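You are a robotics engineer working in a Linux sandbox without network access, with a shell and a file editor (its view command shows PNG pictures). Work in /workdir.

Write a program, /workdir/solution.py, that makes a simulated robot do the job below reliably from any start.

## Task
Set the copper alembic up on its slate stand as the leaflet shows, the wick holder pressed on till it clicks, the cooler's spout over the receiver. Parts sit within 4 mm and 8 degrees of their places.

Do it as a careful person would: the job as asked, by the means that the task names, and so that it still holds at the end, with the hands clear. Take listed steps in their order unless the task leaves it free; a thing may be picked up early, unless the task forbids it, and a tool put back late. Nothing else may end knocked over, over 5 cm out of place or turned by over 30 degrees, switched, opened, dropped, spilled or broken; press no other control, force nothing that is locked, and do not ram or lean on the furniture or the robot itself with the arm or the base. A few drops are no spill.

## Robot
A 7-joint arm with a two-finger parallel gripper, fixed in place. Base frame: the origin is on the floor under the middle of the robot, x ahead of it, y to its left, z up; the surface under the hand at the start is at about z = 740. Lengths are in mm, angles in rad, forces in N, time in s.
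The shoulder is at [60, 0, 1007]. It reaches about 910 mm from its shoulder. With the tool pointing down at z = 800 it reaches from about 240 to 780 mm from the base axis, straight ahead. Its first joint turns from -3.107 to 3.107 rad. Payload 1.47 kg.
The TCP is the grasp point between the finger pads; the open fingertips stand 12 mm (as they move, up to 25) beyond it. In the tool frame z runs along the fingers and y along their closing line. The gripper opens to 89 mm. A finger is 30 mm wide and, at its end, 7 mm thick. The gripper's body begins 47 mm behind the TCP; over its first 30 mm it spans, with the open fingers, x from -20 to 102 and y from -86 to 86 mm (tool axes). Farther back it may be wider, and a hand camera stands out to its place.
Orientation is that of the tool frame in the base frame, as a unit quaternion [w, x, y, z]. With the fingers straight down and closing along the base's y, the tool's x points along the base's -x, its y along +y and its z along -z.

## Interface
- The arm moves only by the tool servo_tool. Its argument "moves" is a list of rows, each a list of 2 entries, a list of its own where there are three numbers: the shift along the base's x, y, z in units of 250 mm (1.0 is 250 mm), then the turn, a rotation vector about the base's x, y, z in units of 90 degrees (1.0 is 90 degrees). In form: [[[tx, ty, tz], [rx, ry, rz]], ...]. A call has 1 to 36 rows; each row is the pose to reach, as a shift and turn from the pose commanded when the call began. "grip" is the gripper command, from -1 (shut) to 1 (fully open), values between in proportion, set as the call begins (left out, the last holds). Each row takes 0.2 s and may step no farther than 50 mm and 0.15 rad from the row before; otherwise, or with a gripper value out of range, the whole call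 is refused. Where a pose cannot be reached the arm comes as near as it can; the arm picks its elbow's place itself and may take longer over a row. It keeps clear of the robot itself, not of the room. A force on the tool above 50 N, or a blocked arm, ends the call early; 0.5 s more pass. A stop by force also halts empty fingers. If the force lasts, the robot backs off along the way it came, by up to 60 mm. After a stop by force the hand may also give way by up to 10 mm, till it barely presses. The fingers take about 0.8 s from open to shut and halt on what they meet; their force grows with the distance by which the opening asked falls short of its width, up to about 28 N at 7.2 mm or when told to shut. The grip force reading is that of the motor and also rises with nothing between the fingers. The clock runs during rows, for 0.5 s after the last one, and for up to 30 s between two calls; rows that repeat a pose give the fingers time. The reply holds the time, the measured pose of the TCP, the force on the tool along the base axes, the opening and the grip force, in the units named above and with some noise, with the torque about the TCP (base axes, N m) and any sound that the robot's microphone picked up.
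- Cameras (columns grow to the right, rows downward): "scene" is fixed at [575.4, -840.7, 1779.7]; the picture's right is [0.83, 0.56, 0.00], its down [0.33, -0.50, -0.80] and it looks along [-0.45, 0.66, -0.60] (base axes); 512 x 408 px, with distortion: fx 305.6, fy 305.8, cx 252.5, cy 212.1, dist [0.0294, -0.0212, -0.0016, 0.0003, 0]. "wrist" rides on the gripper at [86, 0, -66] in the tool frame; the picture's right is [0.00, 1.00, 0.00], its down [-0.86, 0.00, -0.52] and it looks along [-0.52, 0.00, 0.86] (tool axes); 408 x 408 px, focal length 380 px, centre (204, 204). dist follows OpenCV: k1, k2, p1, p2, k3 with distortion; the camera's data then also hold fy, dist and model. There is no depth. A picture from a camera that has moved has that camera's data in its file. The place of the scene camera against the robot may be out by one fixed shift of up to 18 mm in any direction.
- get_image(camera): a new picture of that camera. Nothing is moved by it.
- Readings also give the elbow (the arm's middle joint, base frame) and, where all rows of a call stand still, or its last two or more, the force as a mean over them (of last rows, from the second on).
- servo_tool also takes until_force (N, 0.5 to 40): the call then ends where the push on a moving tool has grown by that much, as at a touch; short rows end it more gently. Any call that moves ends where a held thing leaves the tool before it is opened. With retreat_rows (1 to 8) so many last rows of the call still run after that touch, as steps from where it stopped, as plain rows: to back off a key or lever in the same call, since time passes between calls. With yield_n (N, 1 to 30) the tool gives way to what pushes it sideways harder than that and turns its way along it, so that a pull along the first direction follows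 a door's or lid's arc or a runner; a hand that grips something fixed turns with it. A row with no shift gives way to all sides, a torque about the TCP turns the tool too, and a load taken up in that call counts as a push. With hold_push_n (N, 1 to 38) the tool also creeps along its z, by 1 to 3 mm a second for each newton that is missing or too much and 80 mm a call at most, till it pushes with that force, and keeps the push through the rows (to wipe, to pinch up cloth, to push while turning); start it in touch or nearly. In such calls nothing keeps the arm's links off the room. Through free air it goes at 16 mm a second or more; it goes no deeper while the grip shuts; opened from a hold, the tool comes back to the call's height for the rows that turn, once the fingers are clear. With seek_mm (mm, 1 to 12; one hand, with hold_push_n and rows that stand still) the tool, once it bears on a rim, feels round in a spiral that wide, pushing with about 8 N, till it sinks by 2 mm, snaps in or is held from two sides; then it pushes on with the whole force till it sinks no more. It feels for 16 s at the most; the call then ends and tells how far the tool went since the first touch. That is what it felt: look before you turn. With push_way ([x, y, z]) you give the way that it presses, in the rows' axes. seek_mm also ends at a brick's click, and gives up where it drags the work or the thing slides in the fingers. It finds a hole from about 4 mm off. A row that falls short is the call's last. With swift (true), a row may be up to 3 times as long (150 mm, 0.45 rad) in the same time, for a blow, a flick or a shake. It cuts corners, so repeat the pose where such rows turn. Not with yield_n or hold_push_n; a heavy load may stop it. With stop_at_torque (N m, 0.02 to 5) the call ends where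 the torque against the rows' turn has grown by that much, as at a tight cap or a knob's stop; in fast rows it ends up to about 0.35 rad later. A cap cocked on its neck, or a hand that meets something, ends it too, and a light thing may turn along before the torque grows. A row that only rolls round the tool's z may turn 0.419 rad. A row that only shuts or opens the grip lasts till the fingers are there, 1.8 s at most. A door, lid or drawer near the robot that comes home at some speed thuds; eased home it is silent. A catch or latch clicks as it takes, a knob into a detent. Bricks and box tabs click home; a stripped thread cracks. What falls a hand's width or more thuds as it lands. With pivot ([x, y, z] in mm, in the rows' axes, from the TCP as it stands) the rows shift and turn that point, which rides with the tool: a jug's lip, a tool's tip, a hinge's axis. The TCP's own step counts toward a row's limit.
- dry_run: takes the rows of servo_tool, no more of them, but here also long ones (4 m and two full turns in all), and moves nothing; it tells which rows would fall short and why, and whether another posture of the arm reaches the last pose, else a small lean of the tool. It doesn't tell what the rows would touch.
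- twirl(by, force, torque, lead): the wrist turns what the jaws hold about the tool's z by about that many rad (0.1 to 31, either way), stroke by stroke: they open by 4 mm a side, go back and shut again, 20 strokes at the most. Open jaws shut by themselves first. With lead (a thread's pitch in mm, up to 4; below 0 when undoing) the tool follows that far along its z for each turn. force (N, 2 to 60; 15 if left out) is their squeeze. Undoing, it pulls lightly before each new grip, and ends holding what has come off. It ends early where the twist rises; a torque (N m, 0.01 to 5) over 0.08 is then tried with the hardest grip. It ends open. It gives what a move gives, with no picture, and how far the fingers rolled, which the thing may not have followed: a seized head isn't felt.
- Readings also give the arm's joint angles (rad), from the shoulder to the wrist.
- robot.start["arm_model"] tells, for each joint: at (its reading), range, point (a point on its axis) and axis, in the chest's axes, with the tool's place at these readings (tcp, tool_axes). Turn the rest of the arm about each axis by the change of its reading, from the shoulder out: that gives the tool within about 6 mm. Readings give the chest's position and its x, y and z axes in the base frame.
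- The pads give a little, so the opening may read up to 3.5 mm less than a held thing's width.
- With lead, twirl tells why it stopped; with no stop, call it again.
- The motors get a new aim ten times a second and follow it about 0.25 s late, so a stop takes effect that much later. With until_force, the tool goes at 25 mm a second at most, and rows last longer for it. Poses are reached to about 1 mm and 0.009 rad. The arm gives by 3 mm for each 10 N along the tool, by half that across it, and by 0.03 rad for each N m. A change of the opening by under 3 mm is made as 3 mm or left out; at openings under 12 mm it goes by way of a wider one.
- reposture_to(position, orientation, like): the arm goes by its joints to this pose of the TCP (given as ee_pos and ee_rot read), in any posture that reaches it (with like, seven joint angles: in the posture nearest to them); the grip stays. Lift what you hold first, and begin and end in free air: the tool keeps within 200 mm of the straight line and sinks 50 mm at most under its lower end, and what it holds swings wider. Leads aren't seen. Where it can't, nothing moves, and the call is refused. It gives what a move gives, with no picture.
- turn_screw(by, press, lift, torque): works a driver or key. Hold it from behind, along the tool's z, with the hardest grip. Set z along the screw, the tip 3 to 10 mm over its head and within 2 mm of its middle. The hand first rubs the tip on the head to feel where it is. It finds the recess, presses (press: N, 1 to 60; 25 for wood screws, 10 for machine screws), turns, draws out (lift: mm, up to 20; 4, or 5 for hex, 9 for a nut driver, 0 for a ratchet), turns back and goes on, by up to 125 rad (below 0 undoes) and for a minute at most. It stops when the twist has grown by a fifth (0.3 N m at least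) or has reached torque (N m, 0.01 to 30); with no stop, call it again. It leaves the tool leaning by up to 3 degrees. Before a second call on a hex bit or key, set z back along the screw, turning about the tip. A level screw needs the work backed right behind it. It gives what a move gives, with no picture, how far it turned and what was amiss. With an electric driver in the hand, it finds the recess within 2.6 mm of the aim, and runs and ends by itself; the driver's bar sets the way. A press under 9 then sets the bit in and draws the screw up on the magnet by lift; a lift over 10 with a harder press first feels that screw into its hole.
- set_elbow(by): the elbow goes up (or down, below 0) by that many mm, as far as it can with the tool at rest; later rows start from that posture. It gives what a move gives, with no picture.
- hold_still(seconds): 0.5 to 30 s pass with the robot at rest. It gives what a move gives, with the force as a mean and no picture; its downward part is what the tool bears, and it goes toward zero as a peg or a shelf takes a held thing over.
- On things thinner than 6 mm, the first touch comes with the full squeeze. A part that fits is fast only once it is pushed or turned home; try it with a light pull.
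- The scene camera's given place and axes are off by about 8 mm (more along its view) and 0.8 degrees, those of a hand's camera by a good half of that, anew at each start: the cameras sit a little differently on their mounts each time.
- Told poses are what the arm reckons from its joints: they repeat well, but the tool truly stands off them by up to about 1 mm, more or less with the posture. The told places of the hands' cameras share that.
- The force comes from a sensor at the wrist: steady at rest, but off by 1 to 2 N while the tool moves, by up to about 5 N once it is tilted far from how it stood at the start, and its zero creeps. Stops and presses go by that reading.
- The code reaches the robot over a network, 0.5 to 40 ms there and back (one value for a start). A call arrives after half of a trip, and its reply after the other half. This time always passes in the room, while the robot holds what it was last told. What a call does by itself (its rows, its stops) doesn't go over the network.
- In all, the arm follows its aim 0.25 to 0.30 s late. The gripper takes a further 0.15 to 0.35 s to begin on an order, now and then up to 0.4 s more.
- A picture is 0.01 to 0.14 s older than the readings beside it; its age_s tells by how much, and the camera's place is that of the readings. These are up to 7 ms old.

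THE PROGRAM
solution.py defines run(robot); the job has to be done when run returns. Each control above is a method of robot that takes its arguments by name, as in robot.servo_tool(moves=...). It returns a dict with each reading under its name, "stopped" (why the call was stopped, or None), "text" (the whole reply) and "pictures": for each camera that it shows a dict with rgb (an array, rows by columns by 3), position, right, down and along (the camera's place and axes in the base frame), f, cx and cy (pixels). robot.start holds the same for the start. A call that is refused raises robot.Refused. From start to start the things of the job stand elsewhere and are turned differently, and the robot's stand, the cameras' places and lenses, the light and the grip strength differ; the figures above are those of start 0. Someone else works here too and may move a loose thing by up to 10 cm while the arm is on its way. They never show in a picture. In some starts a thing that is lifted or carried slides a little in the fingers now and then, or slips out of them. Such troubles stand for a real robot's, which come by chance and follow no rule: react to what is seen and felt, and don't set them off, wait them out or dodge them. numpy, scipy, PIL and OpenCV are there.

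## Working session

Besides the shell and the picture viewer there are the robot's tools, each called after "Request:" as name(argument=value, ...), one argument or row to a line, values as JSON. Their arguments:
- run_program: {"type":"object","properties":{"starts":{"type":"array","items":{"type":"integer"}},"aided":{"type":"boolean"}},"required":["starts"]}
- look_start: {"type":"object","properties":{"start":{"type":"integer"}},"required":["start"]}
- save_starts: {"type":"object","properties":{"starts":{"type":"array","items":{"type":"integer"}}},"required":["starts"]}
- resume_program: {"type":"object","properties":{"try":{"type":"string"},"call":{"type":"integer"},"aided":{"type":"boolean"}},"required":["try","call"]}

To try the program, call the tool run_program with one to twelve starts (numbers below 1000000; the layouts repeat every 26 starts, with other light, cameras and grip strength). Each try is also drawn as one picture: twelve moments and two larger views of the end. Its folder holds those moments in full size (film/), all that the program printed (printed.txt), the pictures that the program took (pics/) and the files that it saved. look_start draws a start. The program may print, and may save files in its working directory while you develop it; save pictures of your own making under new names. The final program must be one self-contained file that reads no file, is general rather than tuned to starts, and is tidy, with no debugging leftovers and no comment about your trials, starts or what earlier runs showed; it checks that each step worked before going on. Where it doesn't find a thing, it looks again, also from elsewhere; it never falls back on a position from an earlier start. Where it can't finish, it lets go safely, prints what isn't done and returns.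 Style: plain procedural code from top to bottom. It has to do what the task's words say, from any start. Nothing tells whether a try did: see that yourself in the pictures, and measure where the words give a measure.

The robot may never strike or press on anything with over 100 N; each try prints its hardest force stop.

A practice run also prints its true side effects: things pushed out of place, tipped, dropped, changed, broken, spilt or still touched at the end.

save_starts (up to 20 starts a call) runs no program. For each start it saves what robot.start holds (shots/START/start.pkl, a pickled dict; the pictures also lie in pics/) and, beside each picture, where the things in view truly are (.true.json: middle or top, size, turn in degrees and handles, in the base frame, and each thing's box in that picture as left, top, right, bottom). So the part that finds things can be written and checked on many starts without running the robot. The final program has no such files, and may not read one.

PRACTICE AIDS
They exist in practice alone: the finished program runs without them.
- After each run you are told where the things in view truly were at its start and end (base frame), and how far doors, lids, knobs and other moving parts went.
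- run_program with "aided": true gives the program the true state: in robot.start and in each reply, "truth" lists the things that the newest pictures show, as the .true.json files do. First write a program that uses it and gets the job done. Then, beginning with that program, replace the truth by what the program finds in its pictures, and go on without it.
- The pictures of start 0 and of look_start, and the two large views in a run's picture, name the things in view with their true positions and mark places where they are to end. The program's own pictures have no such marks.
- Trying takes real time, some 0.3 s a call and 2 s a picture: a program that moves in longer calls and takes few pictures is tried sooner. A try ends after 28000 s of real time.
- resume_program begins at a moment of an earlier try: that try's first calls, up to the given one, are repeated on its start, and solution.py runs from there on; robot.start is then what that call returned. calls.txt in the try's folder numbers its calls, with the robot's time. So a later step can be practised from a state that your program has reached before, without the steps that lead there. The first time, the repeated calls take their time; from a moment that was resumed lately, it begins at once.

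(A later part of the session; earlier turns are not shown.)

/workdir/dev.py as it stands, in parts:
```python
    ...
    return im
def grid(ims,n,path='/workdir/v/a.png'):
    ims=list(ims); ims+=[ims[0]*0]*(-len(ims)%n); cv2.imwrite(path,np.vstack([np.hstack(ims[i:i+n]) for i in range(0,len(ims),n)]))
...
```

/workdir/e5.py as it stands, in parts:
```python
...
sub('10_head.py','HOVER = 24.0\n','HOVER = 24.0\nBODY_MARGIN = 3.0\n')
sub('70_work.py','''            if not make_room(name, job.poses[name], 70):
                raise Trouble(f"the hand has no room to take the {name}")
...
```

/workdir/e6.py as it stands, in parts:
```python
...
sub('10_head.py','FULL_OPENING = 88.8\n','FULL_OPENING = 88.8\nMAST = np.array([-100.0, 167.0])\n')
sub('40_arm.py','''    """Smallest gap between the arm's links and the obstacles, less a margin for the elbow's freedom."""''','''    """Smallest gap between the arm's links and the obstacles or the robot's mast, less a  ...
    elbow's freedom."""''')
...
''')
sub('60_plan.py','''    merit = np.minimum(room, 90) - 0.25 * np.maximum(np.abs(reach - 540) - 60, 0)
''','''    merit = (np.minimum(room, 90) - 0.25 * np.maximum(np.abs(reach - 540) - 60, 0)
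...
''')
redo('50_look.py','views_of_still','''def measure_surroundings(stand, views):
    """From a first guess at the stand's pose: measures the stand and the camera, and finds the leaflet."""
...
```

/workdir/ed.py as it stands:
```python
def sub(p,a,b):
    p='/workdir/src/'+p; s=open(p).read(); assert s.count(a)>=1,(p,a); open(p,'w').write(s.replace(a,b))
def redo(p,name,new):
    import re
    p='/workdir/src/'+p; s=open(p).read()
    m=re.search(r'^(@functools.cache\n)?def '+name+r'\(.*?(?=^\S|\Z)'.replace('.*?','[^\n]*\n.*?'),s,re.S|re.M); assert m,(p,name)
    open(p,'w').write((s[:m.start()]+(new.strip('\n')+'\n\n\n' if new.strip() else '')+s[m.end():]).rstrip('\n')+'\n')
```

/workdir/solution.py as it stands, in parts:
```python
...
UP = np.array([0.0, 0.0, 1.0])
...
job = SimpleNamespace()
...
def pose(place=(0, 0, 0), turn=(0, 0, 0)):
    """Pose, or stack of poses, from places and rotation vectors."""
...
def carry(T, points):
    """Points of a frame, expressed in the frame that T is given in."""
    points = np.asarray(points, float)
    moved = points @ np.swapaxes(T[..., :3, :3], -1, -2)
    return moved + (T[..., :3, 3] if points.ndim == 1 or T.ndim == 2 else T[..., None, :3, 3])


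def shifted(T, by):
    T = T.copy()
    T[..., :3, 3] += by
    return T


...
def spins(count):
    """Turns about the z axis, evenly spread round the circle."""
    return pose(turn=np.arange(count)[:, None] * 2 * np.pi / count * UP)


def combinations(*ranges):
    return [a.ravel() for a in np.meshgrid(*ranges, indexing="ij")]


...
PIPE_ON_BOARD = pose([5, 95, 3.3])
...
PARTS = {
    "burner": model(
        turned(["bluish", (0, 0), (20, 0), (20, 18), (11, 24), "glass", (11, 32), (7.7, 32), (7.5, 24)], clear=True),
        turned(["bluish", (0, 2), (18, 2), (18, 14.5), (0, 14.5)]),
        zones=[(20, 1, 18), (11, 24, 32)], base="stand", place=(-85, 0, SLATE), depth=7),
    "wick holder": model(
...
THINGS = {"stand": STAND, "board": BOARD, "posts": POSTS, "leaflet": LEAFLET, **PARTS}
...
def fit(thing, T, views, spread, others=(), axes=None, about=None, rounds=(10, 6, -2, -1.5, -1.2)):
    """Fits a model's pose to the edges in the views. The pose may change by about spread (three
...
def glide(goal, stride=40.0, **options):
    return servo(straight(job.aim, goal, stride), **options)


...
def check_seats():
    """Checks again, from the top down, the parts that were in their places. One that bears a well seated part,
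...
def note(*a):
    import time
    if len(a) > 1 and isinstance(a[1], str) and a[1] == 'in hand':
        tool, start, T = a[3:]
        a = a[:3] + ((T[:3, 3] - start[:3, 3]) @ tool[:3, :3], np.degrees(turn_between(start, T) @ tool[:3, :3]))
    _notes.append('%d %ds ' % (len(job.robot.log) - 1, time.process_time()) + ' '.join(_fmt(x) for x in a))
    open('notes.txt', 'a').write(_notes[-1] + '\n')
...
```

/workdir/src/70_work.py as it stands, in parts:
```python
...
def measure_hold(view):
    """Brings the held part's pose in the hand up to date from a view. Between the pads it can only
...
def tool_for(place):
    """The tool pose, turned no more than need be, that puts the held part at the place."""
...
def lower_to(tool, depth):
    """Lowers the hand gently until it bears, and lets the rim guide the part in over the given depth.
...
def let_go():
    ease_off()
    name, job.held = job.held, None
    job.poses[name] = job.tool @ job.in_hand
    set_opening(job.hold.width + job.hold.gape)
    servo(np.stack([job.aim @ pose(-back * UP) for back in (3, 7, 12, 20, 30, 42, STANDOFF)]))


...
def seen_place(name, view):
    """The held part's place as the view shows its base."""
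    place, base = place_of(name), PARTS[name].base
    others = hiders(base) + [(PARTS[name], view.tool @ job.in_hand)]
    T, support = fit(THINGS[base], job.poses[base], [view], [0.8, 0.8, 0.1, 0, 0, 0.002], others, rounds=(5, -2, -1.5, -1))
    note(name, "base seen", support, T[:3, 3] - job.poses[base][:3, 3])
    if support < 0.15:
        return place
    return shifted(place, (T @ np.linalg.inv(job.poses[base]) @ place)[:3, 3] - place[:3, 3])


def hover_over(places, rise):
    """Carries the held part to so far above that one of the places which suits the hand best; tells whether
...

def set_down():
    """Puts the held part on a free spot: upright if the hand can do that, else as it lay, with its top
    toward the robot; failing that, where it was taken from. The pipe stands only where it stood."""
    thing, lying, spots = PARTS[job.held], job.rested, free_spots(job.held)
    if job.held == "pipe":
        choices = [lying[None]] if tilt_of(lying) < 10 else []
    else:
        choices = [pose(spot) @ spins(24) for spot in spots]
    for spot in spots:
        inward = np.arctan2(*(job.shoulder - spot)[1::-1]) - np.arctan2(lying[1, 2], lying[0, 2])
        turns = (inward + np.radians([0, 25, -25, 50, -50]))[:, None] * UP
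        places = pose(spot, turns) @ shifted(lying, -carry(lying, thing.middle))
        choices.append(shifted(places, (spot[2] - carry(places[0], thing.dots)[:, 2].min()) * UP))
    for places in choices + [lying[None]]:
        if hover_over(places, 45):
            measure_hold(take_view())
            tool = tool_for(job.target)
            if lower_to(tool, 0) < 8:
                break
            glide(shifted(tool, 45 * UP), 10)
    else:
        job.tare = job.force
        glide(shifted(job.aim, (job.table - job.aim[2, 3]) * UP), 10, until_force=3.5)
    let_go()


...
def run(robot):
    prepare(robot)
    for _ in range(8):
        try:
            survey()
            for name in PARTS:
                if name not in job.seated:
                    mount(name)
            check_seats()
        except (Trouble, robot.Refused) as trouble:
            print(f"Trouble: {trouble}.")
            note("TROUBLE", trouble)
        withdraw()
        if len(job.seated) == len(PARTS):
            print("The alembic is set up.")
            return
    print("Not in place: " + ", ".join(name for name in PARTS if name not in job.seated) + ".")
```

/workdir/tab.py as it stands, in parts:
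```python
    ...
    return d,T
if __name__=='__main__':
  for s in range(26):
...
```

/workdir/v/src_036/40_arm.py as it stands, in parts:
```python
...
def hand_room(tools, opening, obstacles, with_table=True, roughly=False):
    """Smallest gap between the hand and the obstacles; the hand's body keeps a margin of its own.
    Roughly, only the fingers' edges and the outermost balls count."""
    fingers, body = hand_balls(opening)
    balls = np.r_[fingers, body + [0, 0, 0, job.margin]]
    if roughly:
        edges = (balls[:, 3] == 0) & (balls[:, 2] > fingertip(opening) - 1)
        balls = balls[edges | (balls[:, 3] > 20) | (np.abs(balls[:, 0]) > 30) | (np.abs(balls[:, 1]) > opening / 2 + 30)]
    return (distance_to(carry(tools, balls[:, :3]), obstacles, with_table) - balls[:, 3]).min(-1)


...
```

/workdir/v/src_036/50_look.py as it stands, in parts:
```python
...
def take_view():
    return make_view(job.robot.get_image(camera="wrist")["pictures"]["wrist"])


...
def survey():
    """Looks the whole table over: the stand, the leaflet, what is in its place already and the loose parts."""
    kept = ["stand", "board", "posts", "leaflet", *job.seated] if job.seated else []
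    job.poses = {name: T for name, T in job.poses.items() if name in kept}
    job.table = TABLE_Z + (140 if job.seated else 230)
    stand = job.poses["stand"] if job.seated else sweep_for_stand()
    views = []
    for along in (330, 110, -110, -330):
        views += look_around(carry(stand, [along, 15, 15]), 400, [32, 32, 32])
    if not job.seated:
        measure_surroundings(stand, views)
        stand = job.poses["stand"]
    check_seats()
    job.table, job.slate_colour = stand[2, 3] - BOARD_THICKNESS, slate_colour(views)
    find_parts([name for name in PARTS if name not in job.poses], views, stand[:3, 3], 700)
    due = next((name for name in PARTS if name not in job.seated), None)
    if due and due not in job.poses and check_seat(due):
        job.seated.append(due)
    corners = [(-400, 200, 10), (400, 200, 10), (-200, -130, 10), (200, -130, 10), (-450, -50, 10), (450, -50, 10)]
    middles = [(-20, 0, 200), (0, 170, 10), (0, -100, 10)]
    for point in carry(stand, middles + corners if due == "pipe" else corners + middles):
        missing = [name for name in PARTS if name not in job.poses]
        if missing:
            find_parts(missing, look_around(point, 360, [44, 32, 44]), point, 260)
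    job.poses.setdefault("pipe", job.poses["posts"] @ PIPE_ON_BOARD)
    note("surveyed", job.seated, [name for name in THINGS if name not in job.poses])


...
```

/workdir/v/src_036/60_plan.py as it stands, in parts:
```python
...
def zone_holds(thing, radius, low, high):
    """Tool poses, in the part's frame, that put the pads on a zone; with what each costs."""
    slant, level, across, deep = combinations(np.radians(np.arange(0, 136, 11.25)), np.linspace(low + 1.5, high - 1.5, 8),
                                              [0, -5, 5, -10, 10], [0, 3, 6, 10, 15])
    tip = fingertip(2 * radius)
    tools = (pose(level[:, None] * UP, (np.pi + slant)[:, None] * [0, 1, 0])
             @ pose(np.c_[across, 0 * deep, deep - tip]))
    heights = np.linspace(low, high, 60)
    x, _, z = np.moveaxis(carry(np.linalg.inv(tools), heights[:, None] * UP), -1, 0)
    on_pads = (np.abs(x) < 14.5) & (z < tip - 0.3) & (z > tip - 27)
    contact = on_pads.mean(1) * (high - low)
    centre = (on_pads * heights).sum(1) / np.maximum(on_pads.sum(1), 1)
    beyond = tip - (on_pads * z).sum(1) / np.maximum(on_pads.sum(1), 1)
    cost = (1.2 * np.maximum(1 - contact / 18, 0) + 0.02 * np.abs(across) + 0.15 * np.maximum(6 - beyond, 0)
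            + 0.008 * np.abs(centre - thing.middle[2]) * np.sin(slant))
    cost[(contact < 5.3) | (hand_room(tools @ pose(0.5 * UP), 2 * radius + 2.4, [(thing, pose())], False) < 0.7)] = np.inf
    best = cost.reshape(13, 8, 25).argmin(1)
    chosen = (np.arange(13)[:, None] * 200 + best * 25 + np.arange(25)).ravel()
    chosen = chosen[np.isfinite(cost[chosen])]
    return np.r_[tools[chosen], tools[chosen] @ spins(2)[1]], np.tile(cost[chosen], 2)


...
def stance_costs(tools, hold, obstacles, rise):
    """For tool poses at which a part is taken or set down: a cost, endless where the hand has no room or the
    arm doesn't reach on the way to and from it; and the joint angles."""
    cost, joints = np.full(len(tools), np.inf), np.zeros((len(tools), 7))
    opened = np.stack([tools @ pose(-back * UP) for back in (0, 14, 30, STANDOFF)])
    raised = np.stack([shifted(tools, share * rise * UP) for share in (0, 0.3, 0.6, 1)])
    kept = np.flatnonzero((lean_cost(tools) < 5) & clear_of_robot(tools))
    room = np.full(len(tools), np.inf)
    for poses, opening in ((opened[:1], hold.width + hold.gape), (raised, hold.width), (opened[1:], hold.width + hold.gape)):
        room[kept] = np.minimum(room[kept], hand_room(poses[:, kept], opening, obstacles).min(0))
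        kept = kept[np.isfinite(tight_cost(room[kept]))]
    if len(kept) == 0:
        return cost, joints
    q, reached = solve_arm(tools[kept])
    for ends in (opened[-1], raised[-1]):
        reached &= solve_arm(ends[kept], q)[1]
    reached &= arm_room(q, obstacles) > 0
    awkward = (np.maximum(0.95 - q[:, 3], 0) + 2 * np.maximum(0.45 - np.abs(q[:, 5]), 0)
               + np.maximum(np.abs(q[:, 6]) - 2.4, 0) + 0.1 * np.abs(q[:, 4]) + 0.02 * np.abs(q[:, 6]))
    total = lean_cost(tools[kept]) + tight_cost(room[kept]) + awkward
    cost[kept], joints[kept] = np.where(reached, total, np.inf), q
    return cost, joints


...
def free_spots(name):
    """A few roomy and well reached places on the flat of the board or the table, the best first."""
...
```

```bash
cd /workdir && python3 - <<'E'
exec(open('ed.py').read())
sub('40_arm.py','''        balls = balls[edges | (balls[:, 3] > 20) | (np.abs(balls[:, 0]) > 30) | (np.abs(balls[:, 1]) > opening / 2 + 30)]
''','''        outermost = (balls[:, 3] > 20) | (np.abs(balls[:, 0]) > 30) | (np.abs(balls[:, 1]) > opening / 2 + 30)
        balls = balls[edges | outermost]
''')
sub('60_plan.py','''    slant, level, across, deep = combinations(np.radians(np.arange(0, 136, 11.25)), np.linspace(low + 1.5, high - 1.5, 8),
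                                              [0, -5, 5, -10, 10], [0, 3, 6, 10, 15])
''','''    slants, levels = np.radians(np.arange(0, 136, 11.25)), np.linspace(low + 1.5, high - 1.5, 8)
    slant, level, across, deep = combinations(slants, levels, [0, -5, 5, -10, 10], [0, 3, 6, 10, 15])
''')
sub('60_plan.py','''    cost[(contact < 5.3) | (hand_room(tools @ pose(0.5 * UP), 2 * radius + 2.4, [(thing, pose())], False) < 0.7)] = np.inf
''','''    room = hand_room(tools @ pose(0.5 * UP), 2 * radius + 2.4, [(thing, pose())], False)
    cost[(contact < 5.3) | (room < 0.7)] = np.inf
''')
sub('60_plan.py','''    room = np.full(len(tools), np.inf)
    for poses, opening in ((opened[:1], hold.width + hold.gape), (raised, hold.width), (opened[1:], hold.width + hold.gape)):
''','''    room, wide = np.full(len(tools), np.inf), hold.width + hold.gape
    for poses, opening in ((opened[:1], wide), (raised, hold.width), (opened[1:], wide)):
''')
sub('70_work.py','''    T, support = fit(THINGS[base], job.poses[base], [view], [0.8, 0.8, 0.1, 0, 0, 0.002], others, rounds=(5, -2, -1.5, -1))
''','''    spread = [0.8, 0.8, 0.1, 0, 0, 0.002]
    T, support = fit(THINGS[base], job.poses[base], [view], spread, others, rounds=(5, -2, -1.5, -1))
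''')
# the pipe is only ever put back where it was taken from
redo('70_work.py','set_down','''
def set_down():
    """Puts the held part on a free spot: upright if the hand can do that, else as it lay, with its top
    toward the robot; failing that, where it was taken from. The pipe always goes back where it was."""
    thing, lying = PARTS[job.held], job.rested
    spots = [] if job.held == "pipe" else free_spots(job.held)
    choices = [pose(spot) @ spins(24) for spot in spots]
    for spot in spots:
        inward = np.arctan2(*(job.shoulder - spot)[1::-1]) - np.arctan2(lying[1, 2], lying[0, 2])
        turns = (inward + np.radians([0, 25, -25, 50, -50]))[:, None] * UP
        places = pose(spot, turns) @ shifted(lying, -carry(lying, thing.middle))
        choices.append(shifted(places, (spot[2] - carry(places[0], thing.dots)[:, 2].min()) * UP))
    for places in choices + [lying[None]] * 2:
        if hover_over(places, 45):
            measure_hold(take_view())
            tool = tool_for(job.target)
            if lower_to(tool, 0) < 8:
                break
            glide(shifted(tool, 45 * UP), 10)
    else:
        job.tare = job.force
        glide(shifted(job.aim, (job.table - job.aim[2, 3]) * UP), 10, until_force=3.5)
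    let_go()
''')
sub('50_look.py','''    job.poses.setdefault("pipe", job.poses["posts"] @ PIPE_ON_BOARD)
''','''    # While the pipe isn't seen, the arm keeps clear of its posts and will look for it there first.
    job.poses.setdefault("pipe", job.poses["posts"] @ PIPE_ON_BOARD)
''')
E
cat > final.py <<'E'
import ast,glob
s='\n\n\n'.join(open(f).read().strip('\n') for f in sorted(glob.glob('/workdir/src/*.py')))+'\n'
drop=set()
for n in ast.walk(ast.parse(s)):
    if isinstance(n,ast.Expr) and isinstance(n.value,ast.Call) and getattr(n.value.func,'id','')=='note':
        drop|=set(range(n.lineno,n.end_lineno+1))
s=''.join(l for i,l in enumerate(s.splitlines(True),1) if i not in drop)
tree=ast.parse(s); assert 'note(' not in s
open('/workdir/solution.py','w').write(s)
# unused names
import builtins
top={t.id for n in tree.body if isinstance(n,ast.Assign) for x in n.targets for t in ast.walk(x) if isinstance(t,ast.Name)}|{n.name for n in tree.body if isinstance(n,(ast.FunctionDef,ast.ClassDef))}|{(a.asname or a.name) for n in tree.body if isinstance(n,(ast.Import,ast.ImportFrom)) for a in n.names}
loads={n.id for n in ast.walk(tree) if isinstance(n,ast.Name) and isinstance(n.ctx,ast.Load)}
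print('unused top:',top-loads-{'run'})
for f in tree.body:
    if isinstance(f,ast.FunctionDef):
        st={n.id for n in ast.walk(f) if isinstance(n,ast.Name) and isinstance(n.ctx,ast.Store)}|{a.arg for n in ast.walk(f) if isinstance(n,ast.arguments) for a in n.args+[x for x in (n.vararg,n.kwarg) if x]}|{n.name for n in ast.walk(f) if isinstance(n,(ast.FunctionDef,ast.ExceptHandler)) and n is not f and n.name}
        ld={n.id for n in ast.walk(f) if isinstance(n,ast.Name) and isinstance(n.ctx,ast.Load)}
        if st-ld-{'_'}: print(f.name,'unused',st-ld-{'_'})
        if ld-st-top-set(dir(builtins)): print(f.name,'UNDEFINED',ld-st-top-set(dir(builtins)))
at=[n for n in ast.walk(tree) if isinstance(n,ast.Attribute) and getattr(n.value,'id','')=='job']
print('job attrs never read:',{n.attr for n in at if isinstance(n.ctx,ast.Store)}-{n.attr for n in at if isinstance(n.ctx,ast.Load)})
print(len(s.splitlines()),'lines; longest',max(map(len,s.splitlines())))
E
python3 final.py
```

```text
unused top: set()
job attrs never read: set()
1939 lines; longest 120
```

```bash
cd /workdir && python3 - <<'E'
exec(open('ed.py').read())
sub('70_work.py','choices + [lying[None]] * 2:','choices + [lying[None]]:')
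E
python3 final.py; grep -l Traceback runs/*/notes.txt | while read f; do echo "$f: $(tail -1 $f | cut -c1-150)"; done; ls runs/036_start43; cat runs/036_start43/printed.txt; head -20 runs/036_start43/calls.txt | cut -c1-200
```

```text
unused top: set()
job attrs never read: set()
1939 lines; longest 120
runs/021_start36/notes.txt: <run_path>.Trouble: the wick holder isn't to be found
runs/021_start39/notes.txt: <run_path>.Trouble: the wick holder isn't to be found
runs/022_start36/notes.txt: KeyError: 'ee_rot'
runs/030_start1/notes.txt: <run_path>.Trouble: what looked like the stand doesn't from close by
calls.txt
film
film.png
log.pkl
notes.txt
pics
printed.txt
solution.py
Trouble: the pipe didn't go into its place.
The alembic is set up.
1 1.8 s reposture_to
2 3.3 s reposture_to
3 3.3 s get_image
4 5.3 s reposture_to
5 5.3 s get_image
6 7.2 s reposture_to
7 7.2 s get_image
8 10.1 s reposture_to
9 10.1 s get_image
10 14.5 s reposture_to
11 14.5 s get_image
12 16.2 s reposture_to
13 16.2 s get_image
14 19.2 s reposture_to
15 19.2 s get_image
16 23.3 s reposture_to
17 23.3 s get_image
18 25.6 s reposture_to
19 25.6 s get_image
20 27.0 s reposture_to
```

```bash
cd /workdir && python3 - <<'E'
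exec(open('ed.py').read())
sub('70_work.py','''            check_seats()
        except (Trouble, robot.Refused) as trouble:''','''            check_seats()
        except Exception as trouble:''')
E
python3 final.py; cp solution.py v/sol_037.py; tail -45 solution.py
```

```text
unused top: set()
job attrs never read: set()
1939 lines; longest 120


def prepare(robot):
    start = robot.start
    job.robot, job.held, job.clicked, job.seated, job.poses = robot, None, False, [], {}
    job.margin = BODY_MARGIN
    take_readings(start)
    job.tare = job.force
    job.arm = SimpleNamespace(**{key: np.array(value, float) for key, value in start["arm_model"].items()})
    job.arm.axis = unit(job.arm.axis)
    job.chest = pose(start["chest position"])
    job.shoulder = carry(job.chest, job.arm.point[0])
    job.mount, job.mount_error = np.linalg.inv(job.tool) @ told_pose(start["pictures"]["wrist"]), np.eye(4)


def withdraw():
    """Puts down what the hand holds and takes the hand well above the table."""
    try:
        if job.held:
            set_down()
    except (Trouble, job.robot.Refused) as trouble:
        print(f"Trouble: {trouble}.")
    try:
        if "stand" in job.poses:
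            look_around(carry(job.poses["stand"], [0, 0, 100]), 480, [21])
    except (Trouble, job.robot.Refused):
        glide(shifted(job.aim, 200 * UP), until_force=8)


def run(robot):
    prepare(robot)
    for _ in range(8):
        try:
            survey()
            for name in PARTS:
                if name not in job.seated:
                    mount(name)
            check_seats()
        except Exception as trouble:
            print(f"Trouble: {trouble}.")
        withdraw()
        if len(job.seated) == len(PARTS):
            print("The alembic is set up.")
            return
    print("Not in place: " + ", ".join(name for name in PARTS if name not in job.seated) + ".")
```

Request:
run_program(
  starts=[62,63,64,66,73,76,77,78,80,82,84,85],
)

```text
start 62: the program ran to its end; ended at 808 s after 519 calls; force stops 0; side effects: none; picture: runs/037_start62/film.png
truly, at the start (base frame, mm): glass spirit burner middle [344.0, 291.0, 768.0], turned 133.0 degrees; slotted iron stove middle [261.0, 410.0, 784.0], turned -45.0 degrees; round copper boiler middle [256.0, 561.0, 793.0], turned -104.0 degrees; copper herb column middle [143.0, 436.0, 774.0], turned -102.0 degrees; packed herb insert middle [484.0, 513.0, 778.0], turned 168.0 degrees; copper onion dome middle [236.0, 749.0, 763.0], turned -155.0 degrees; blue banded receiver middle [382.0, 246.0, 777.0], turned -138.0 degrees; spouted copper cooler middle [698.0, 254.0, 789.0], turned -53.0 degrees; copper cooling coil middle [657.0, 12.0, 792.0], turned -164.0 degrees; swan neck pipe middle [544.0, 410.0, 817.0], turned -45.0 degrees; brass wick holder middle [423.0, 553.0, 763.0], turned -91.0 degrees; slate alembic stand middle [474.0, 347.0, 801.0], turned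 -45.0 degrees; alembic parts board middle [467.0, 340.0, 789.0], turned -45.0 degrees
truly, at the end (base frame, mm): slotted iron stove middle [412.0, 406.0, 802.0], turned -45.0 degrees; round copper boiler middle [412.0, 406.0, 869.0], turned -119.0 degrees; copper herb column middle [412.0, 406.0, 929.0], turned 75.0 degrees; copper onion dome middle [411.0, 405.0, 982.0], turned 81.0 degrees; blue banded receiver middle [548.0, 273.0, 795.0], turned 27.0 degrees; spouted copper cooler middle [516.0, 305.0, 874.0], turned -45.0 degrees; copper cooling coil middle [505.0, 315.0, 893.0], turned -136.0 degrees; swan neck pipe middle [458.0, 361.0, 994.0], turned -44.0 degrees
Trouble: the pipe didn't go into its place.
The alembic is set up.

start 63: the program ran to its end; ended at 905 s after 540 calls; force stops 0; side effects: none; picture: runs/037_start63/film.png
truly, at the start (base frame, mm): glass spirit burner middle [463.0, 197.0, 763.0], turned 21.0 degrees; slotted iron stove middle [332.0, 410.0, 784.0], turned -45.0 degrees; round copper boiler middle [232.0, 467.0, 793.0], turned -65.0 degrees; copper herb column middle [322.0, 562.0, 781.0], turned 42.0 degrees; packed herb insert middle [512.0, 508.0, 778.0], turned -128.0 degrees; copper onion dome middle [384.0, 599.0, 785.0], turned -45.0 degrees; blue banded receiver middle [610.0, 114.0, 777.0], turned -28.0 degrees; spouted copper cooler middle [667.0, 16.0, 789.0], turned -128.0 degrees; copper cooling coil middle [745.0, 149.0, 804.0], turned 133.0 degrees; swan neck pipe middle [615.0, 410.0, 817.0], turned -45.0 degrees; brass wick holder middle [420.0, 646.0, 763.0], turned 170.0 degrees
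truly, at the end (base frame, mm): slotted iron stove middle [484.0, 406.0, 802.0], turned -65.0 degrees; round copper boiler middle [484.0, 407.0, 869.0], turned -95.0 degrees; copper herb column middle [484.0, 407.0, 929.0], turned 12.0 degrees; copper onion dome middle [484.0, 407.0, 982.0], turned -49.0 degrees; blue banded receiver middle [618.0, 273.0, 795.0], turned 77.0 degrees; spouted copper cooler middle [588.0, 305.0, 874.0], turned -37.0 degrees; copper cooling coil middle [575.0, 315.0, 893.0], turned 148.0 degrees; swan neck pipe middle [529.0, 361.0, 994.0], turned -45.0 degrees
Trouble: the dome slipped out of the fingers.
Trouble: the cooler slipped out of the fingers.
The alembic is set up.

start 64: the program ran to its end; ended at 630 s after 398 calls; force stops 0; side effects: none; picture: runs/037_start64/film.png
truly, at the start (base frame, mm): glass spirit burner middle [575.0, 213.0, 768.0], turned -85.0 degrees; slotted iron stove middle [254.0, 470.0, 784.0], turned -124.0 degrees; round copper boiler middle [196.0, 553.0, 793.0], turned -45.0 degrees; copper herb column middle [369.0, 246.0, 781.0], turned 149.0 degrees; packed herb insert middle [110.0, 530.0, 778.0], turned -139.0 degrees; copper onion dome middle [333.0, 659.0, 785.0], turned -36.0 degrees; blue banded receiver middle [448.0, 91.0, 757.0], turned 45.0 degrees; spouted copper cooler middle [626.0, 265.0, 789.0], turned -45.0 degrees; copper cooling coil middle [623.0, 91.0, 804.0], turned 68.0 degrees; swan neck pipe middle [509.0, 446.0, 817.0], turned -45.0 degrees; brass wick holder middle [417.0, 197.0, 763.0], turned 169.0 degrees
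truly, at the end (base frame, mm): slotted iron stove middle [378.0, 442.0, 802.0], turned -139.0 degrees; round copper boiler middle [378.0, 442.0, 869.0], turned -75.0 degrees; copper herb column middle [378.0, 442.0, 929.0], turned 164.0 degrees; copper onion dome middle [378.0, 442.0, 982.0], turned -51.0 degrees; spouted copper cooler middle [482.0, 339.0, 874.0], turned -45.0 degrees; copper cooling coil middle [471.0, 350.0, 893.0], turned 97.0 degrees; swan neck pipe middle [425.0, 396.0, 994.0], turned -45.0 degrees
The alembic is set up.

start 66: the program ran to its end; ended at 606 s after 393 calls; force stops 0; side effects: none; picture: runs/037_start66/film.png
truly, at the start (base frame, mm): glass spirit burner middle [566.0, 165.0, 768.0], turned 91.0 degrees; slotted iron stove middle [193.0, 459.0, 784.0], turned -101.0 degrees; round copper boiler middle [104.0, 645.0, 780.0], turned -85.0 degrees; copper herb column middle [384.0, 265.0, 781.0], turned -38.0 degrees; packed herb insert middle [375.0, 619.0, 778.0], turned 89.0 degrees; copper onion dome middle [255.0, 664.0, 785.0], turned 18.0 degrees; blue banded receiver middle [552.0, 74.0, 777.0], turned 31.0 degrees; spouted copper cooler middle [458.0, 198.0, 789.0], turned 56.0 degrees; copper cooling coil middle [651.0, 64.0, 792.0], turned -108.0 degrees; swan neck pipe middle [509.0, 446.0, 817.0], turned -45.0 degrees; brass wick holder middle [254.0, 530.0, 763.0], turned 164.0 degrees; slate alembic stand middle [438.0, 382.0, 801.0], turned -45.0 degrees; alembic parts board middle [431.0, 375.0, 789.0], turned -45.0 degrees; alembic leaflet middle [576.0, 642.0, 873.0], turned -41.0 degrees
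truly, at the end (base frame, mm): slotted iron stove middle [379.0, 442.0, 802.0], turned -117.0 degrees; round copper boiler middle [379.0, 441.0, 869.0], turned -13.0 degrees; copper herb column middle [380.0, 441.0, 929.0], turned -24.0 degrees; copper onion dome middle [379.0, 441.0, 982.0], turned 4.0 degrees; blue banded receiver middle [513.0, 307.0, 795.0], turned 62.0 degrees; spouted copper cooler middle [481.0, 340.0, 874.0], turned -45.0 degrees; copper cooling coil middle [471.0, 350.0, 893.0], turned -78.0 degrees; swan neck pipe middle [425.0, 396.0, 994.0], turned -45.0 degrees
The alembic is set up.

start 73: the program ran to its end; ended at 743 s after 439 calls; force stops 0; side effects: none; picture: runs/037_start73/film.png
truly, at the start (base frame, mm): glass spirit burner middle [478.0, 163.0, 768.0], turned -108.0 degrees; slotted iron stove middle [372.0, 209.0, 779.0], turned 11.0 degrees; round copper boiler middle [290.0, 477.0, 793.0], turned 88.0 degrees; copper herb column middle [399.0, 407.0, 781.0], turned -45.0 degrees; packed herb insert middle [459.0, 572.0, 771.0], turned -123.0 degrees; copper onion dome middle [384.0, 528.0, 785.0], turned -45.0 degrees; blue banded receiver middle [532.0, 94.0, 777.0], turned 82.0 degrees; spouted copper cooler middle [747.0, 149.0, 789.0], turned 50.0 degrees; copper cooling coil middle [806.0, 92.0, 804.0], turned 73.0 degrees; swan neck pipe middle [615.0, 340.0, 817.0], turned -45.0 degrees; brass wick holder middle [642.0, 399.0, 751.0], turned -49.0 degrees; slate alembic stand middle [544.0, 276.0, 801.0], turned -45.0 degrees; alembic parts board middle [537.0, 269.0, 789.0], turned -45.0 degrees
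truly, at the end (base frame, mm): slotted iron stove middle [484.0, 335.0, 802.0], turned 28.0 degrees; round copper boiler middle [484.0, 336.0, 869.0], turned 58.0 degrees; copper herb column middle [484.0, 336.0, 929.0], turned -44.0 degrees; copper onion dome middle [484.0, 336.0, 982.0], turned -75.0 degrees; blue banded receiver middle [619.0, 202.0, 795.0], turned 112.0 degrees; spouted copper cooler middle [587.0, 234.0, 874.0], turned -45.0 degrees; copper cooling coil middle [576.0, 245.0, 893.0], turned 87.0 degrees; swan neck pipe middle [529.0, 290.0, 994.0], turned -44.0 degrees
Trouble: the herb insert slipped out of the fingers.
The alembic is set up.

start 76: the program ran to its end; ended at 837 s after 519 calls; force stops 0; side effects: none; picture: runs/037_start76/film.png
truly, at the start (base frame, mm): glass spirit burner middle [517.0, 76.0, 764.0], turned -32.0 degrees; slotted iron stove middle [193.0, 393.0, 780.0], turned -128.0 degrees; round copper boiler middle [130.0, 596.0, 780.0], turned 110.0 degrees; copper herb column middle [263.0, 457.0, 781.0], turned 69.0 degrees; packed herb insert middle [457.0, 573.0, 771.0], turned 142.0 degrees; copper onion dome middle [273.0, 618.0, 785.0], turned 13.0 degrees; blue banded receiver middle [433.0, 209.0, 777.0], turned -121.0 degrees; spouted copper cooler middle [754.0, 293.0, 783.0], turned 27.0 degrees; copper cooling coil middle [762.0, 26.0, 764.0], turned -44.0 degrees; swan neck pipe middle [544.0, 410.0, 817.0], turned -45.0 degrees; brass wick holder middle [601.0, 176.0, 763.0], turned -133.0 degrees; slate alembic stand middle [474.0, 347.0, 801.0], turned -45.0 degrees
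truly, at the end (base frame, mm): slotted iron stove middle [413.0, 406.0, 802.0], turned -114.0 degrees; round copper boiler middle [414.0, 406.0, 869.0], turned -98.0 degrees; copper herb column middle [414.0, 406.0, 929.0], turned 55.0 degrees; copper onion dome middle [414.0, 406.0, 982.0], turned -16.0 degrees; blue banded receiver middle [548.0, 272.0, 795.0], turned -121.0 degrees; spouted copper cooler middle [515.0, 303.0, 874.0], turned -50.0 degrees; copper cooling coil middle [506.0, 315.0, 893.0], turned -80.0 degrees; swan neck pipe middle [460.0, 360.0, 994.0], turned -45.0 degrees
Trouble: the coil slipped out of the fingers.
The alembic is set up.

start 77: the program ran to its end; ended at 599 s after 380 calls; force stops 0; side effects: none; picture: runs/037_start77/film.png
truly, at the start (base frame, mm): glass spirit burner middle [390.0, 227.0, 768.0], turned -47.0 degrees; slotted iron stove middle [268.0, 356.0, 784.0], turned -151.0 degrees; round copper boiler middle [325.0, 570.0, 793.0], turned -129.0 degrees; copper herb column middle [363.0, 443.0, 781.0], turned -45.0 degrees; packed herb insert middle [495.0, 458.0, 778.0], turned 103.0 degrees; copper onion dome middle [408.0, 513.0, 785.0], turned 138.0 degrees; blue banded receiver middle [518.0, 132.0, 777.0], turned 148.0 degrees; spouted copper cooler middle [736.0, 223.0, 789.0], turned -97.0 degrees; copper cooling coil middle [702.0, 56.0, 804.0], turned 75.0 degrees; swan neck pipe middle [580.0, 375.0, 817.0], turned -45.0 degrees; brass wick holder middle [436.0, 181.0, 763.0], turned 102.0 degrees; slate alembic stand middle [509.0, 311.0, 801.0], turned -45.0 degrees; alembic parts board middle [502.0, 304.0, 789.0], turned -45.0 degrees
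truly, at the end (base frame, mm): slotted iron stove middle [449.0, 371.0, 802.0], turned -151.0 degrees; round copper boiler middle [448.0, 371.0, 869.0], turned -139.0 degrees; copper herb column middle [448.0, 372.0, 929.0], turned -60.0 degrees; copper onion dome middle [448.0, 372.0, 982.0], turned 127.0 degrees; blue banded receiver middle [584.0, 237.0, 795.0], turned 178.0 degrees; spouted copper cooler middle [551.0, 269.0, 874.0], turned -45.0 degrees; copper cooling coil middle [540.0, 280.0, 893.0], turned 105.0 degrees; swan neck pipe middle [494.0, 326.0, 994.0], turned -45.0 degrees
The alembic is set up.

start 78: the program ran to its end; ended at 579 s after 360 calls; force stops 0; side effects: none; picture: runs/037_start78/film.png
truly, at the start (base frame, mm): glass spirit burner middle [271.0, 270.0, 768.0], turned -122.0 degrees; slotted iron stove middle [150.0, 402.0, 784.0], turned -57.0 degrees; round copper boiler middle [202.0, 621.0, 793.0], turned -102.0 degrees; copper herb column middle [334.0, 222.0, 781.0], turned 41.0 degrees; packed herb insert middle [248.0, 472.0, 778.0], turned -10.0 degrees; copper onion dome middle [338.0, 542.0, 785.0], turned -136.0 degrees; blue banded receiver middle [406.0, 160.0, 777.0], turned -46.0 degrees; spouted copper cooler middle [607.0, 259.0, 789.0], turned 160.0 degrees; copper cooling coil middle [606.0, 106.0, 804.0], turned 87.0 degrees; swan neck pipe middle [474.0, 410.0, 817.0], turned -45.0 degrees; brass wick holder middle [537.0, 176.0, 763.0], turned 96.0 degrees; slate alembic stand middle [403.0, 347.0, 801.0], turned -45.0 degrees; alembic parts board middle [396.0, 340.0, 789.0], turned -45.0 degrees
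truly, at the end (base frame, mm): slotted iron stove middle [342.0, 407.0, 802.0], turned -87.0 degrees; round copper boiler middle [342.0, 407.0, 869.0], turned -116.0 degrees; copper herb column middle [342.0, 408.0, 929.0], turned 55.0 degrees; copper onion dome middle [342.0, 408.0, 982.0], turned -150.0 degrees; blue banded receiver middle [477.0, 272.0, 795.0], turned 134.0 degrees; spouted copper cooler middle [446.0, 305.0, 874.0], turned -45.0 degrees; copper cooling coil middle [435.0, 316.0, 893.0], turned 117.0 degrees; swan neck pipe middle [388.0, 362.0, 994.0], turned -44.0 degrees
The alembic is set up.

start 80: the program ran to its end; ended at 645 s after 412 calls; force stops 0; side effects: none; picture: runs/037_start80/film.png
truly, at the start (base frame, mm): glass spirit burner middle [278.0, 340.0, 768.0], turned 150.0 degrees; slotted iron stove middle [226.0, 446.0, 784.0], turned -45.0 degrees; round copper boiler middle [172.0, 534.0, 793.0], turned -144.0 degrees; copper herb column middle [340.0, 565.0, 781.0], turned 114.0 degrees; packed herb insert middle [428.0, 601.0, 771.0], turned -102.0 degrees; copper onion dome middle [276.0, 667.0, 785.0], turned -145.0 degrees; blue banded receiver middle [720.0, 362.0, 758.0], turned -44.0 degrees; spouted copper cooler middle [420.0, 212.0, 789.0], turned 28.0 degrees; copper cooling coil middle [611.0, 101.0, 804.0], turned -59.0 degrees; swan neck pipe middle [509.0, 446.0, 817.0], turned -45.0 degrees; brass wick holder middle [571.0, 224.0, 763.0], turned 153.0 degrees; slate alembic stand middle [438.0, 382.0, 801.0], turned -45.0 degrees; alembic parts board middle [431.0, 375.0, 789.0], turned -45.0 degrees
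truly, at the end (base frame, mm): slotted iron stove middle [379.0, 442.0, 802.0], turned -60.0 degrees; round copper boiler middle [378.0, 442.0, 869.0], turned -173.0 degrees; copper herb column middle [378.0, 442.0, 929.0], turned 99.0 degrees; copper onion dome middle [378.0, 441.0, 982.0], turned -164.0 degrees; blue banded receiver middle [512.0, 307.0, 795.0], turned 74.0 degrees; spouted copper cooler middle [481.0, 339.0, 874.0], turned -45.0 degrees; copper cooling coil middle [471.0, 350.0, 893.0], turned -29.0 degrees; swan neck pipe middle [424.0, 395.0, 994.0], turned -45.0 degrees
The alembic is set up.

start 82: the program ran to its end; ended at 1383 s after 853 calls; force stops 0; side effects: none; picture: runs/037_start82/film.png
truly, at the start (base frame, mm): glass spirit burner middle [219.0, 325.0, 768.0], turned 158.0 degrees; slotted iron stove middle [285.0, 492.0, 784.0], turned -76.0 degrees; round copper boiler middle [162.0, 423.0, 793.0], turned -90.0 degrees; copper herb column middle [328.0, 407.0, 781.0], turned -45.0 degrees; packed herb insert middle [385.0, 470.0, 778.0], turned -45.0 degrees; copper onion dome middle [237.0, 664.0, 762.0], turned 46.0 degrees; blue banded receiver middle [614.0, -51.0, 777.0], turned -110.0 degrees; spouted copper cooler middle [722.0, 187.0, 789.0], turned 99.0 degrees; copper cooling coil middle [666.0, 82.0, 804.0], turned -112.0 degrees; swan neck pipe middle [544.0, 340.0, 817.0], turned -45.0 degrees
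truly, at the end (base frame, mm): slotted iron stove middle [413.0, 336.0, 802.0], turned -101.0 degrees; round copper boiler middle [413.0, 336.0, 869.0], turned -120.0 degrees; copper herb column middle [414.0, 336.0, 929.0], turned -123.0 degrees; copper onion dome middle [414.0, 336.0, 982.0], turned -138.0 degrees; blue banded receiver middle [549.0, 202.0, 795.0], turned -33.0 degrees; spouted copper cooler middle [517.0, 233.0, 874.0], turned -45.0 degrees; copper cooling coil middle [507.0, 244.0, 893.0], turned -97.0 degrees; swan neck pipe middle [460.0, 290.0, 994.0], turned -45.0 degrees
Trouble: the stove didn't go into its place.
Trouble: the wick holder slipped out of the fingers.
Trouble: the wick holder isn't to be found.
Trouble: the column slipped out of the fingers.
Trouble: the column slipped out of the fingers.
The alembic is set up.

start 84: the program ran to its end; ended at 1029 s after 661 calls; force stops 0; side effects: none; picture: runs/037_start84/film.png
truly, at the start (base frame, mm): glass spirit burner middle [365.0, 260.0, 768.0], turned 179.0 degrees; slotted iron stove middle [262.0, 410.0, 784.0], turned -45.0 degrees; round copper boiler middle [186.0, 530.0, 793.0], turned -82.0 degrees; copper herb column middle [415.0, 578.0, 781.0], turned 11.0 degrees; packed herb insert middle [260.0, 296.0, 759.0], turned -44.0 degrees; copper onion dome middle [339.0, 636.0, 785.0], turned -31.0 degrees; blue banded receiver middle [460.0, 211.0, 777.0], turned -103.0 degrees; spouted copper cooler middle [553.0, 101.0, 789.0], turned 87.0 degrees; copper cooling coil middle [717.0, -15.0, 764.0], turned 40.0 degrees; swan neck pipe middle [544.0, 410.0, 817.0], turned -45.0 degrees; slate alembic stand middle [474.0, 346.0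, 801.0], turned -45.0 degrees; alembic parts board middle [467.0, 339.0, 789.0], turned -45.0 degrees; alembic leaflet middle [700.0, 476.0, 873.0], turned -47.0 degrees
truly, at the end (base frame, mm): slotted iron stove middle [414.0, 407.0, 802.0], turned -60.0 degrees; round copper boiler middle [414.0, 408.0, 869.0], turned -110.0 degrees; copper herb column middle [413.0, 407.0, 929.0], turned 11.0 degrees; copper onion dome middle [412.0, 407.0, 982.0], turned -47.0 degrees; blue banded receiver middle [548.0, 272.0, 795.0], turned -104.0 degrees; spouted copper cooler middle [516.0, 305.0, 874.0], turned -46.0 degrees; copper cooling coil middle [505.0, 317.0, 893.0], turned 65.0 degrees; swan neck pipe middle [459.0, 362.0, 994.0], turned -44.0 degrees
Trouble: the boiler slipped out of the fingers.
Trouble: the herb insert slipped out of the fingers.
Trouble: the pipe didn't go into its place.
The alembic is set up.

start 85: the program ran to its end; ended at 730 s after 465 calls; force stops 0; side effects: none; picture: runs/037_start85/film.png
truly, at the start (base frame, mm): glass spirit burner middle [425.0, 96.0, 763.0], turned 144.0 degrees; slotted iron stove middle [297.0, 304.0, 784.0], turned -45.0 degrees; round copper boiler middle [238.0, 449.0, 793.0], turned 137.0 degrees; copper herb column middle [475.0, 504.0, 771.0], turned 86.0 degrees; packed herb insert middle [337.0, 473.0, 778.0], turned 83.0 degrees; copper onion dome middle [539.0, 484.0, 763.0], turned -70.0 degrees; blue banded receiver middle [701.0, 220.0, 777.0], turned -119.0 degrees; spouted copper cooler middle [587.0, -33.0, 789.0], turned -140.0 degrees; copper cooling coil middle [778.0, -98.0, 764.0], turned 134.0 degrees; swan neck pipe middle [580.0, 304.0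, 817.0], turned -45.0 degrees; brass wick holder middle [397.0, 369.0, 763.0], turned 124.0 degrees
truly, at the end (base frame, mm): slotted iron stove middle [449.0, 300.0, 802.0], turned -45.0 degrees; round copper boiler middle [449.0, 300.0, 869.0], turned 107.0 degrees; copper herb column middle [450.0, 299.0, 929.0], turned -18.0 degrees; copper onion dome middle [450.0, 299.0, 982.0], turned -103.0 degrees; blue banded receiver middle [584.0, 167.0, 795.0], turned -44.0 degrees; spouted copper cooler middle [552.0, 198.0, 874.0], turned -45.0 degrees; copper cooling coil middle [542.0, 208.0, 893.0], turned -76.0 degrees; swan neck pipe middle [496.0, 253.0, 994.0], turned -44.0 degrees
The alembic is set up.
```

View /workdir/runs/037_start63/film.png

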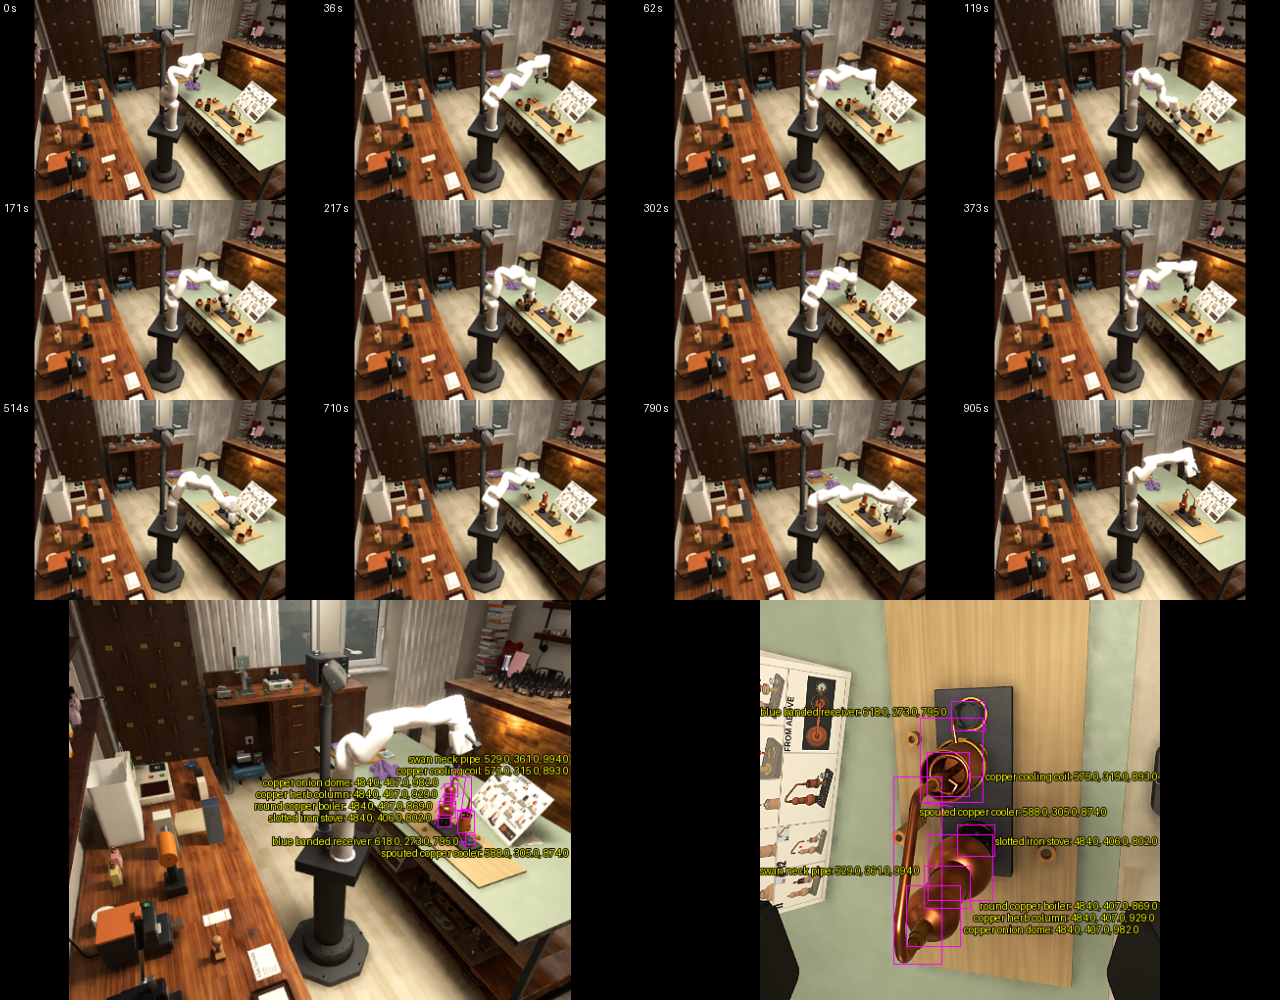

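View /workdir/runs/037_start64/film.png

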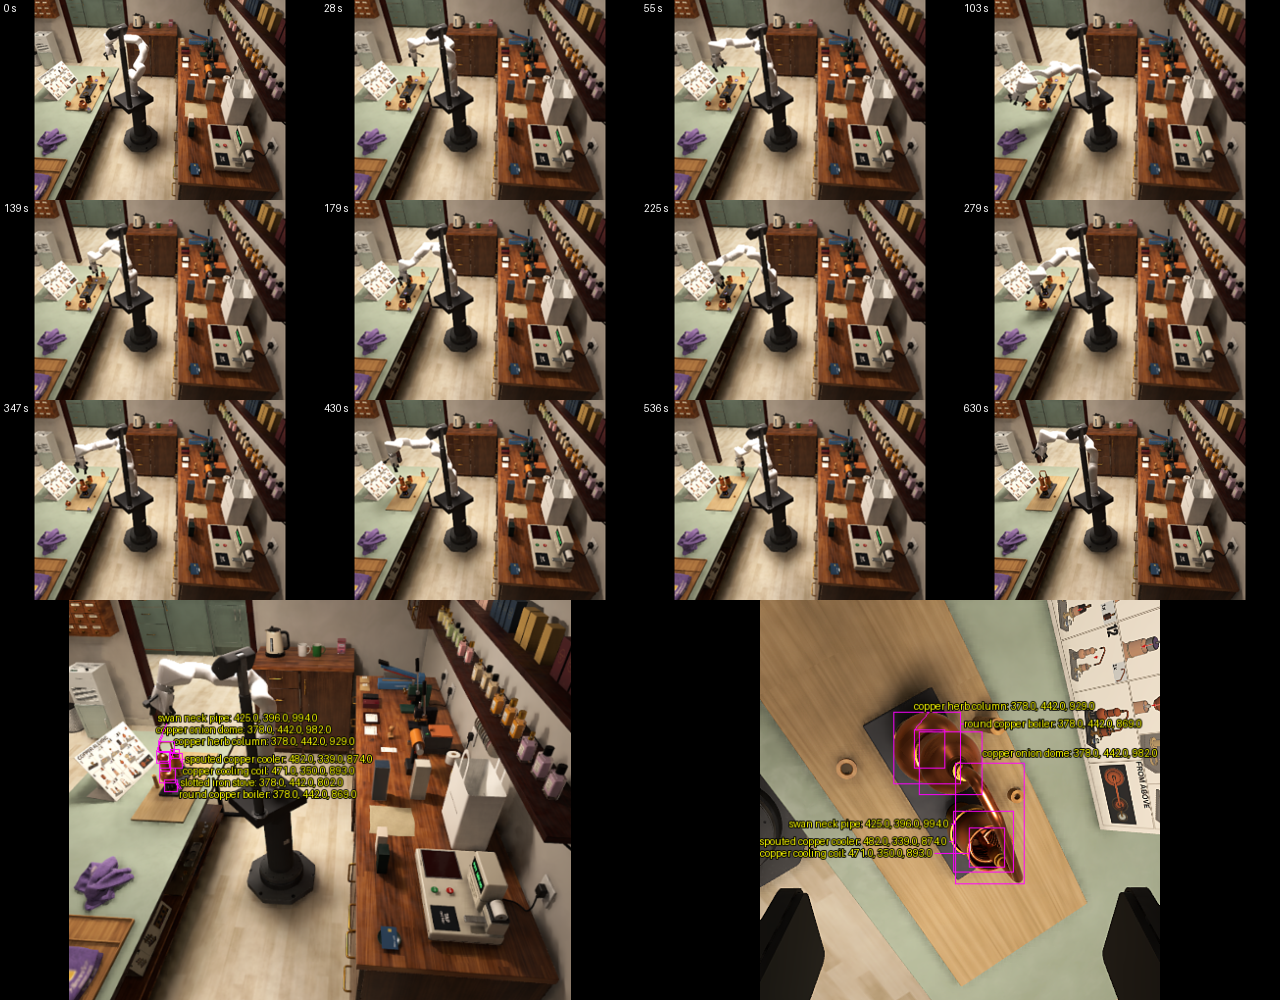

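```bash
cd /workdir; cmp solution.py v/sol_037.py && echo same; ls runs/037_start63 runs/037_start63/film; ls runs/037_start63/pics | head -8; ls runs/037_start63/pics | wc -l; cat runs/037_start63/pics/$(ls runs/037_start63/pics | grep json | sed -n 3p); echo; sed -n 330,345p runs/037_start63/calls.txt
```

```text
same
runs/037_start63:
calls.txt
film
film.png
pics
printed.txt
solution.py

runs/037_start63/film:
00_0s.png
01_36s.png
02_62s.png
03_119s.png
04_171s.png
05_217s.png
06_302s.png
07_373s.png
08_514s.png
09_710s.png
10_790s.png
11_905s.png
000_scene.json
000_scene.png
000_wrist.json
000_wrist.png
002_wrist.json
002_wrist.png
005_wrist.json
005_wrist.png
312
{"position": [76.7, 373.0, 1274.4], "right": [-0.867, 0.4983, 0.0021], "down": [0.4659, 0.8092, 0.3578], "along": [0.1766, 0.3112, -0.9337], "f": 380.3, "cx": 204.0, "cy": 204.0, "age_s": 0.025}
330 537.9 s reposture_to
331 537.9 s get_image
332 541.2 s reposture_to
333 541.2 s get_image
334 544.8 s reposture_to
335 545.9 s servo_tool
336 545.9 s get_image
337 547.4 s servo_tool
338 549.8 s servo_tool
339 551.1 s servo_tool
340 553.2 s servo_tool
341 553.3 s get_image
342 554.7 s reposture_to
343 556.6 s reposture_to
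344 573.5 s servo_tool
345 577.3 s reposture_to
```

```bash
cd /workdir && cat > last.py <<'E'
# last.py run n [skip]: the last n wrist pictures of a run
import sys,glob,cv2,numpy as np
def sheet(files,cols,size,path='/workdir/v/a.png'):
    ims=[]
    for f in files:
        im=cv2.resize(cv2.imread(f),(size,size),interpolation=cv2.INTER_AREA if size<408 else cv2.INTER_CUBIC)
        cv2.putText(im,f.split('/')[-3][-7:]+' '+f.split('/')[-1][:3],(5,18),0,.55,(0,0,255),2); ims.append(im)
    ims+=[ims[0]*0]*(-len(ims)%cols)
    cv2.imwrite(path,np.vstack([np.hstack(ims[i:i+cols]) for i in range(0,len(ims),cols)]))
if __name__=='__main__':
    fs=sorted(glob.glob(f'/workdir/runs/{sys.argv[1]}/pics/*_wrist.png')); n=int(sys.argv[2])
    sheet(fs[-n:],min(n,4),340)
E
python3 last.py 037_start64 4; ls runs/037_start63/pics/*png | sed 's/.*\///; s/_wrist.png//' | tr '\n' ' '; grep -c get_image runs/037_start63/calls.txt
```

```text
000_scene.png 000 002 005 007 009 012 015 017 020 022 025 027 030 033 036 039 041 044 046 049 051 054 056 059 062 064 067 071 077 079 093 096 099 104 110 115 118 136 139 141 143 147 152 155 168 170 172 174 178 183 186 197 199 202 204 207 213 216 227 229 233 238 243 249 255 266 268 270 272 275 283 285 287 289 292 294 296 298 300 302 304 307 309 311 313 315 318 321 326 330 341 343 345 347 350 356 358 369 371 373 375 379 384 391 393 395 397 399 401 403 408 410 412 414 416 420 422 426 429 431 433 435 438 447 456 458 460 466 475 484 486 490 495 499 511 513 515 518 521 526 530 540 542 545 549 553 558 562 575 577 579 581 583 588 592 154
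```

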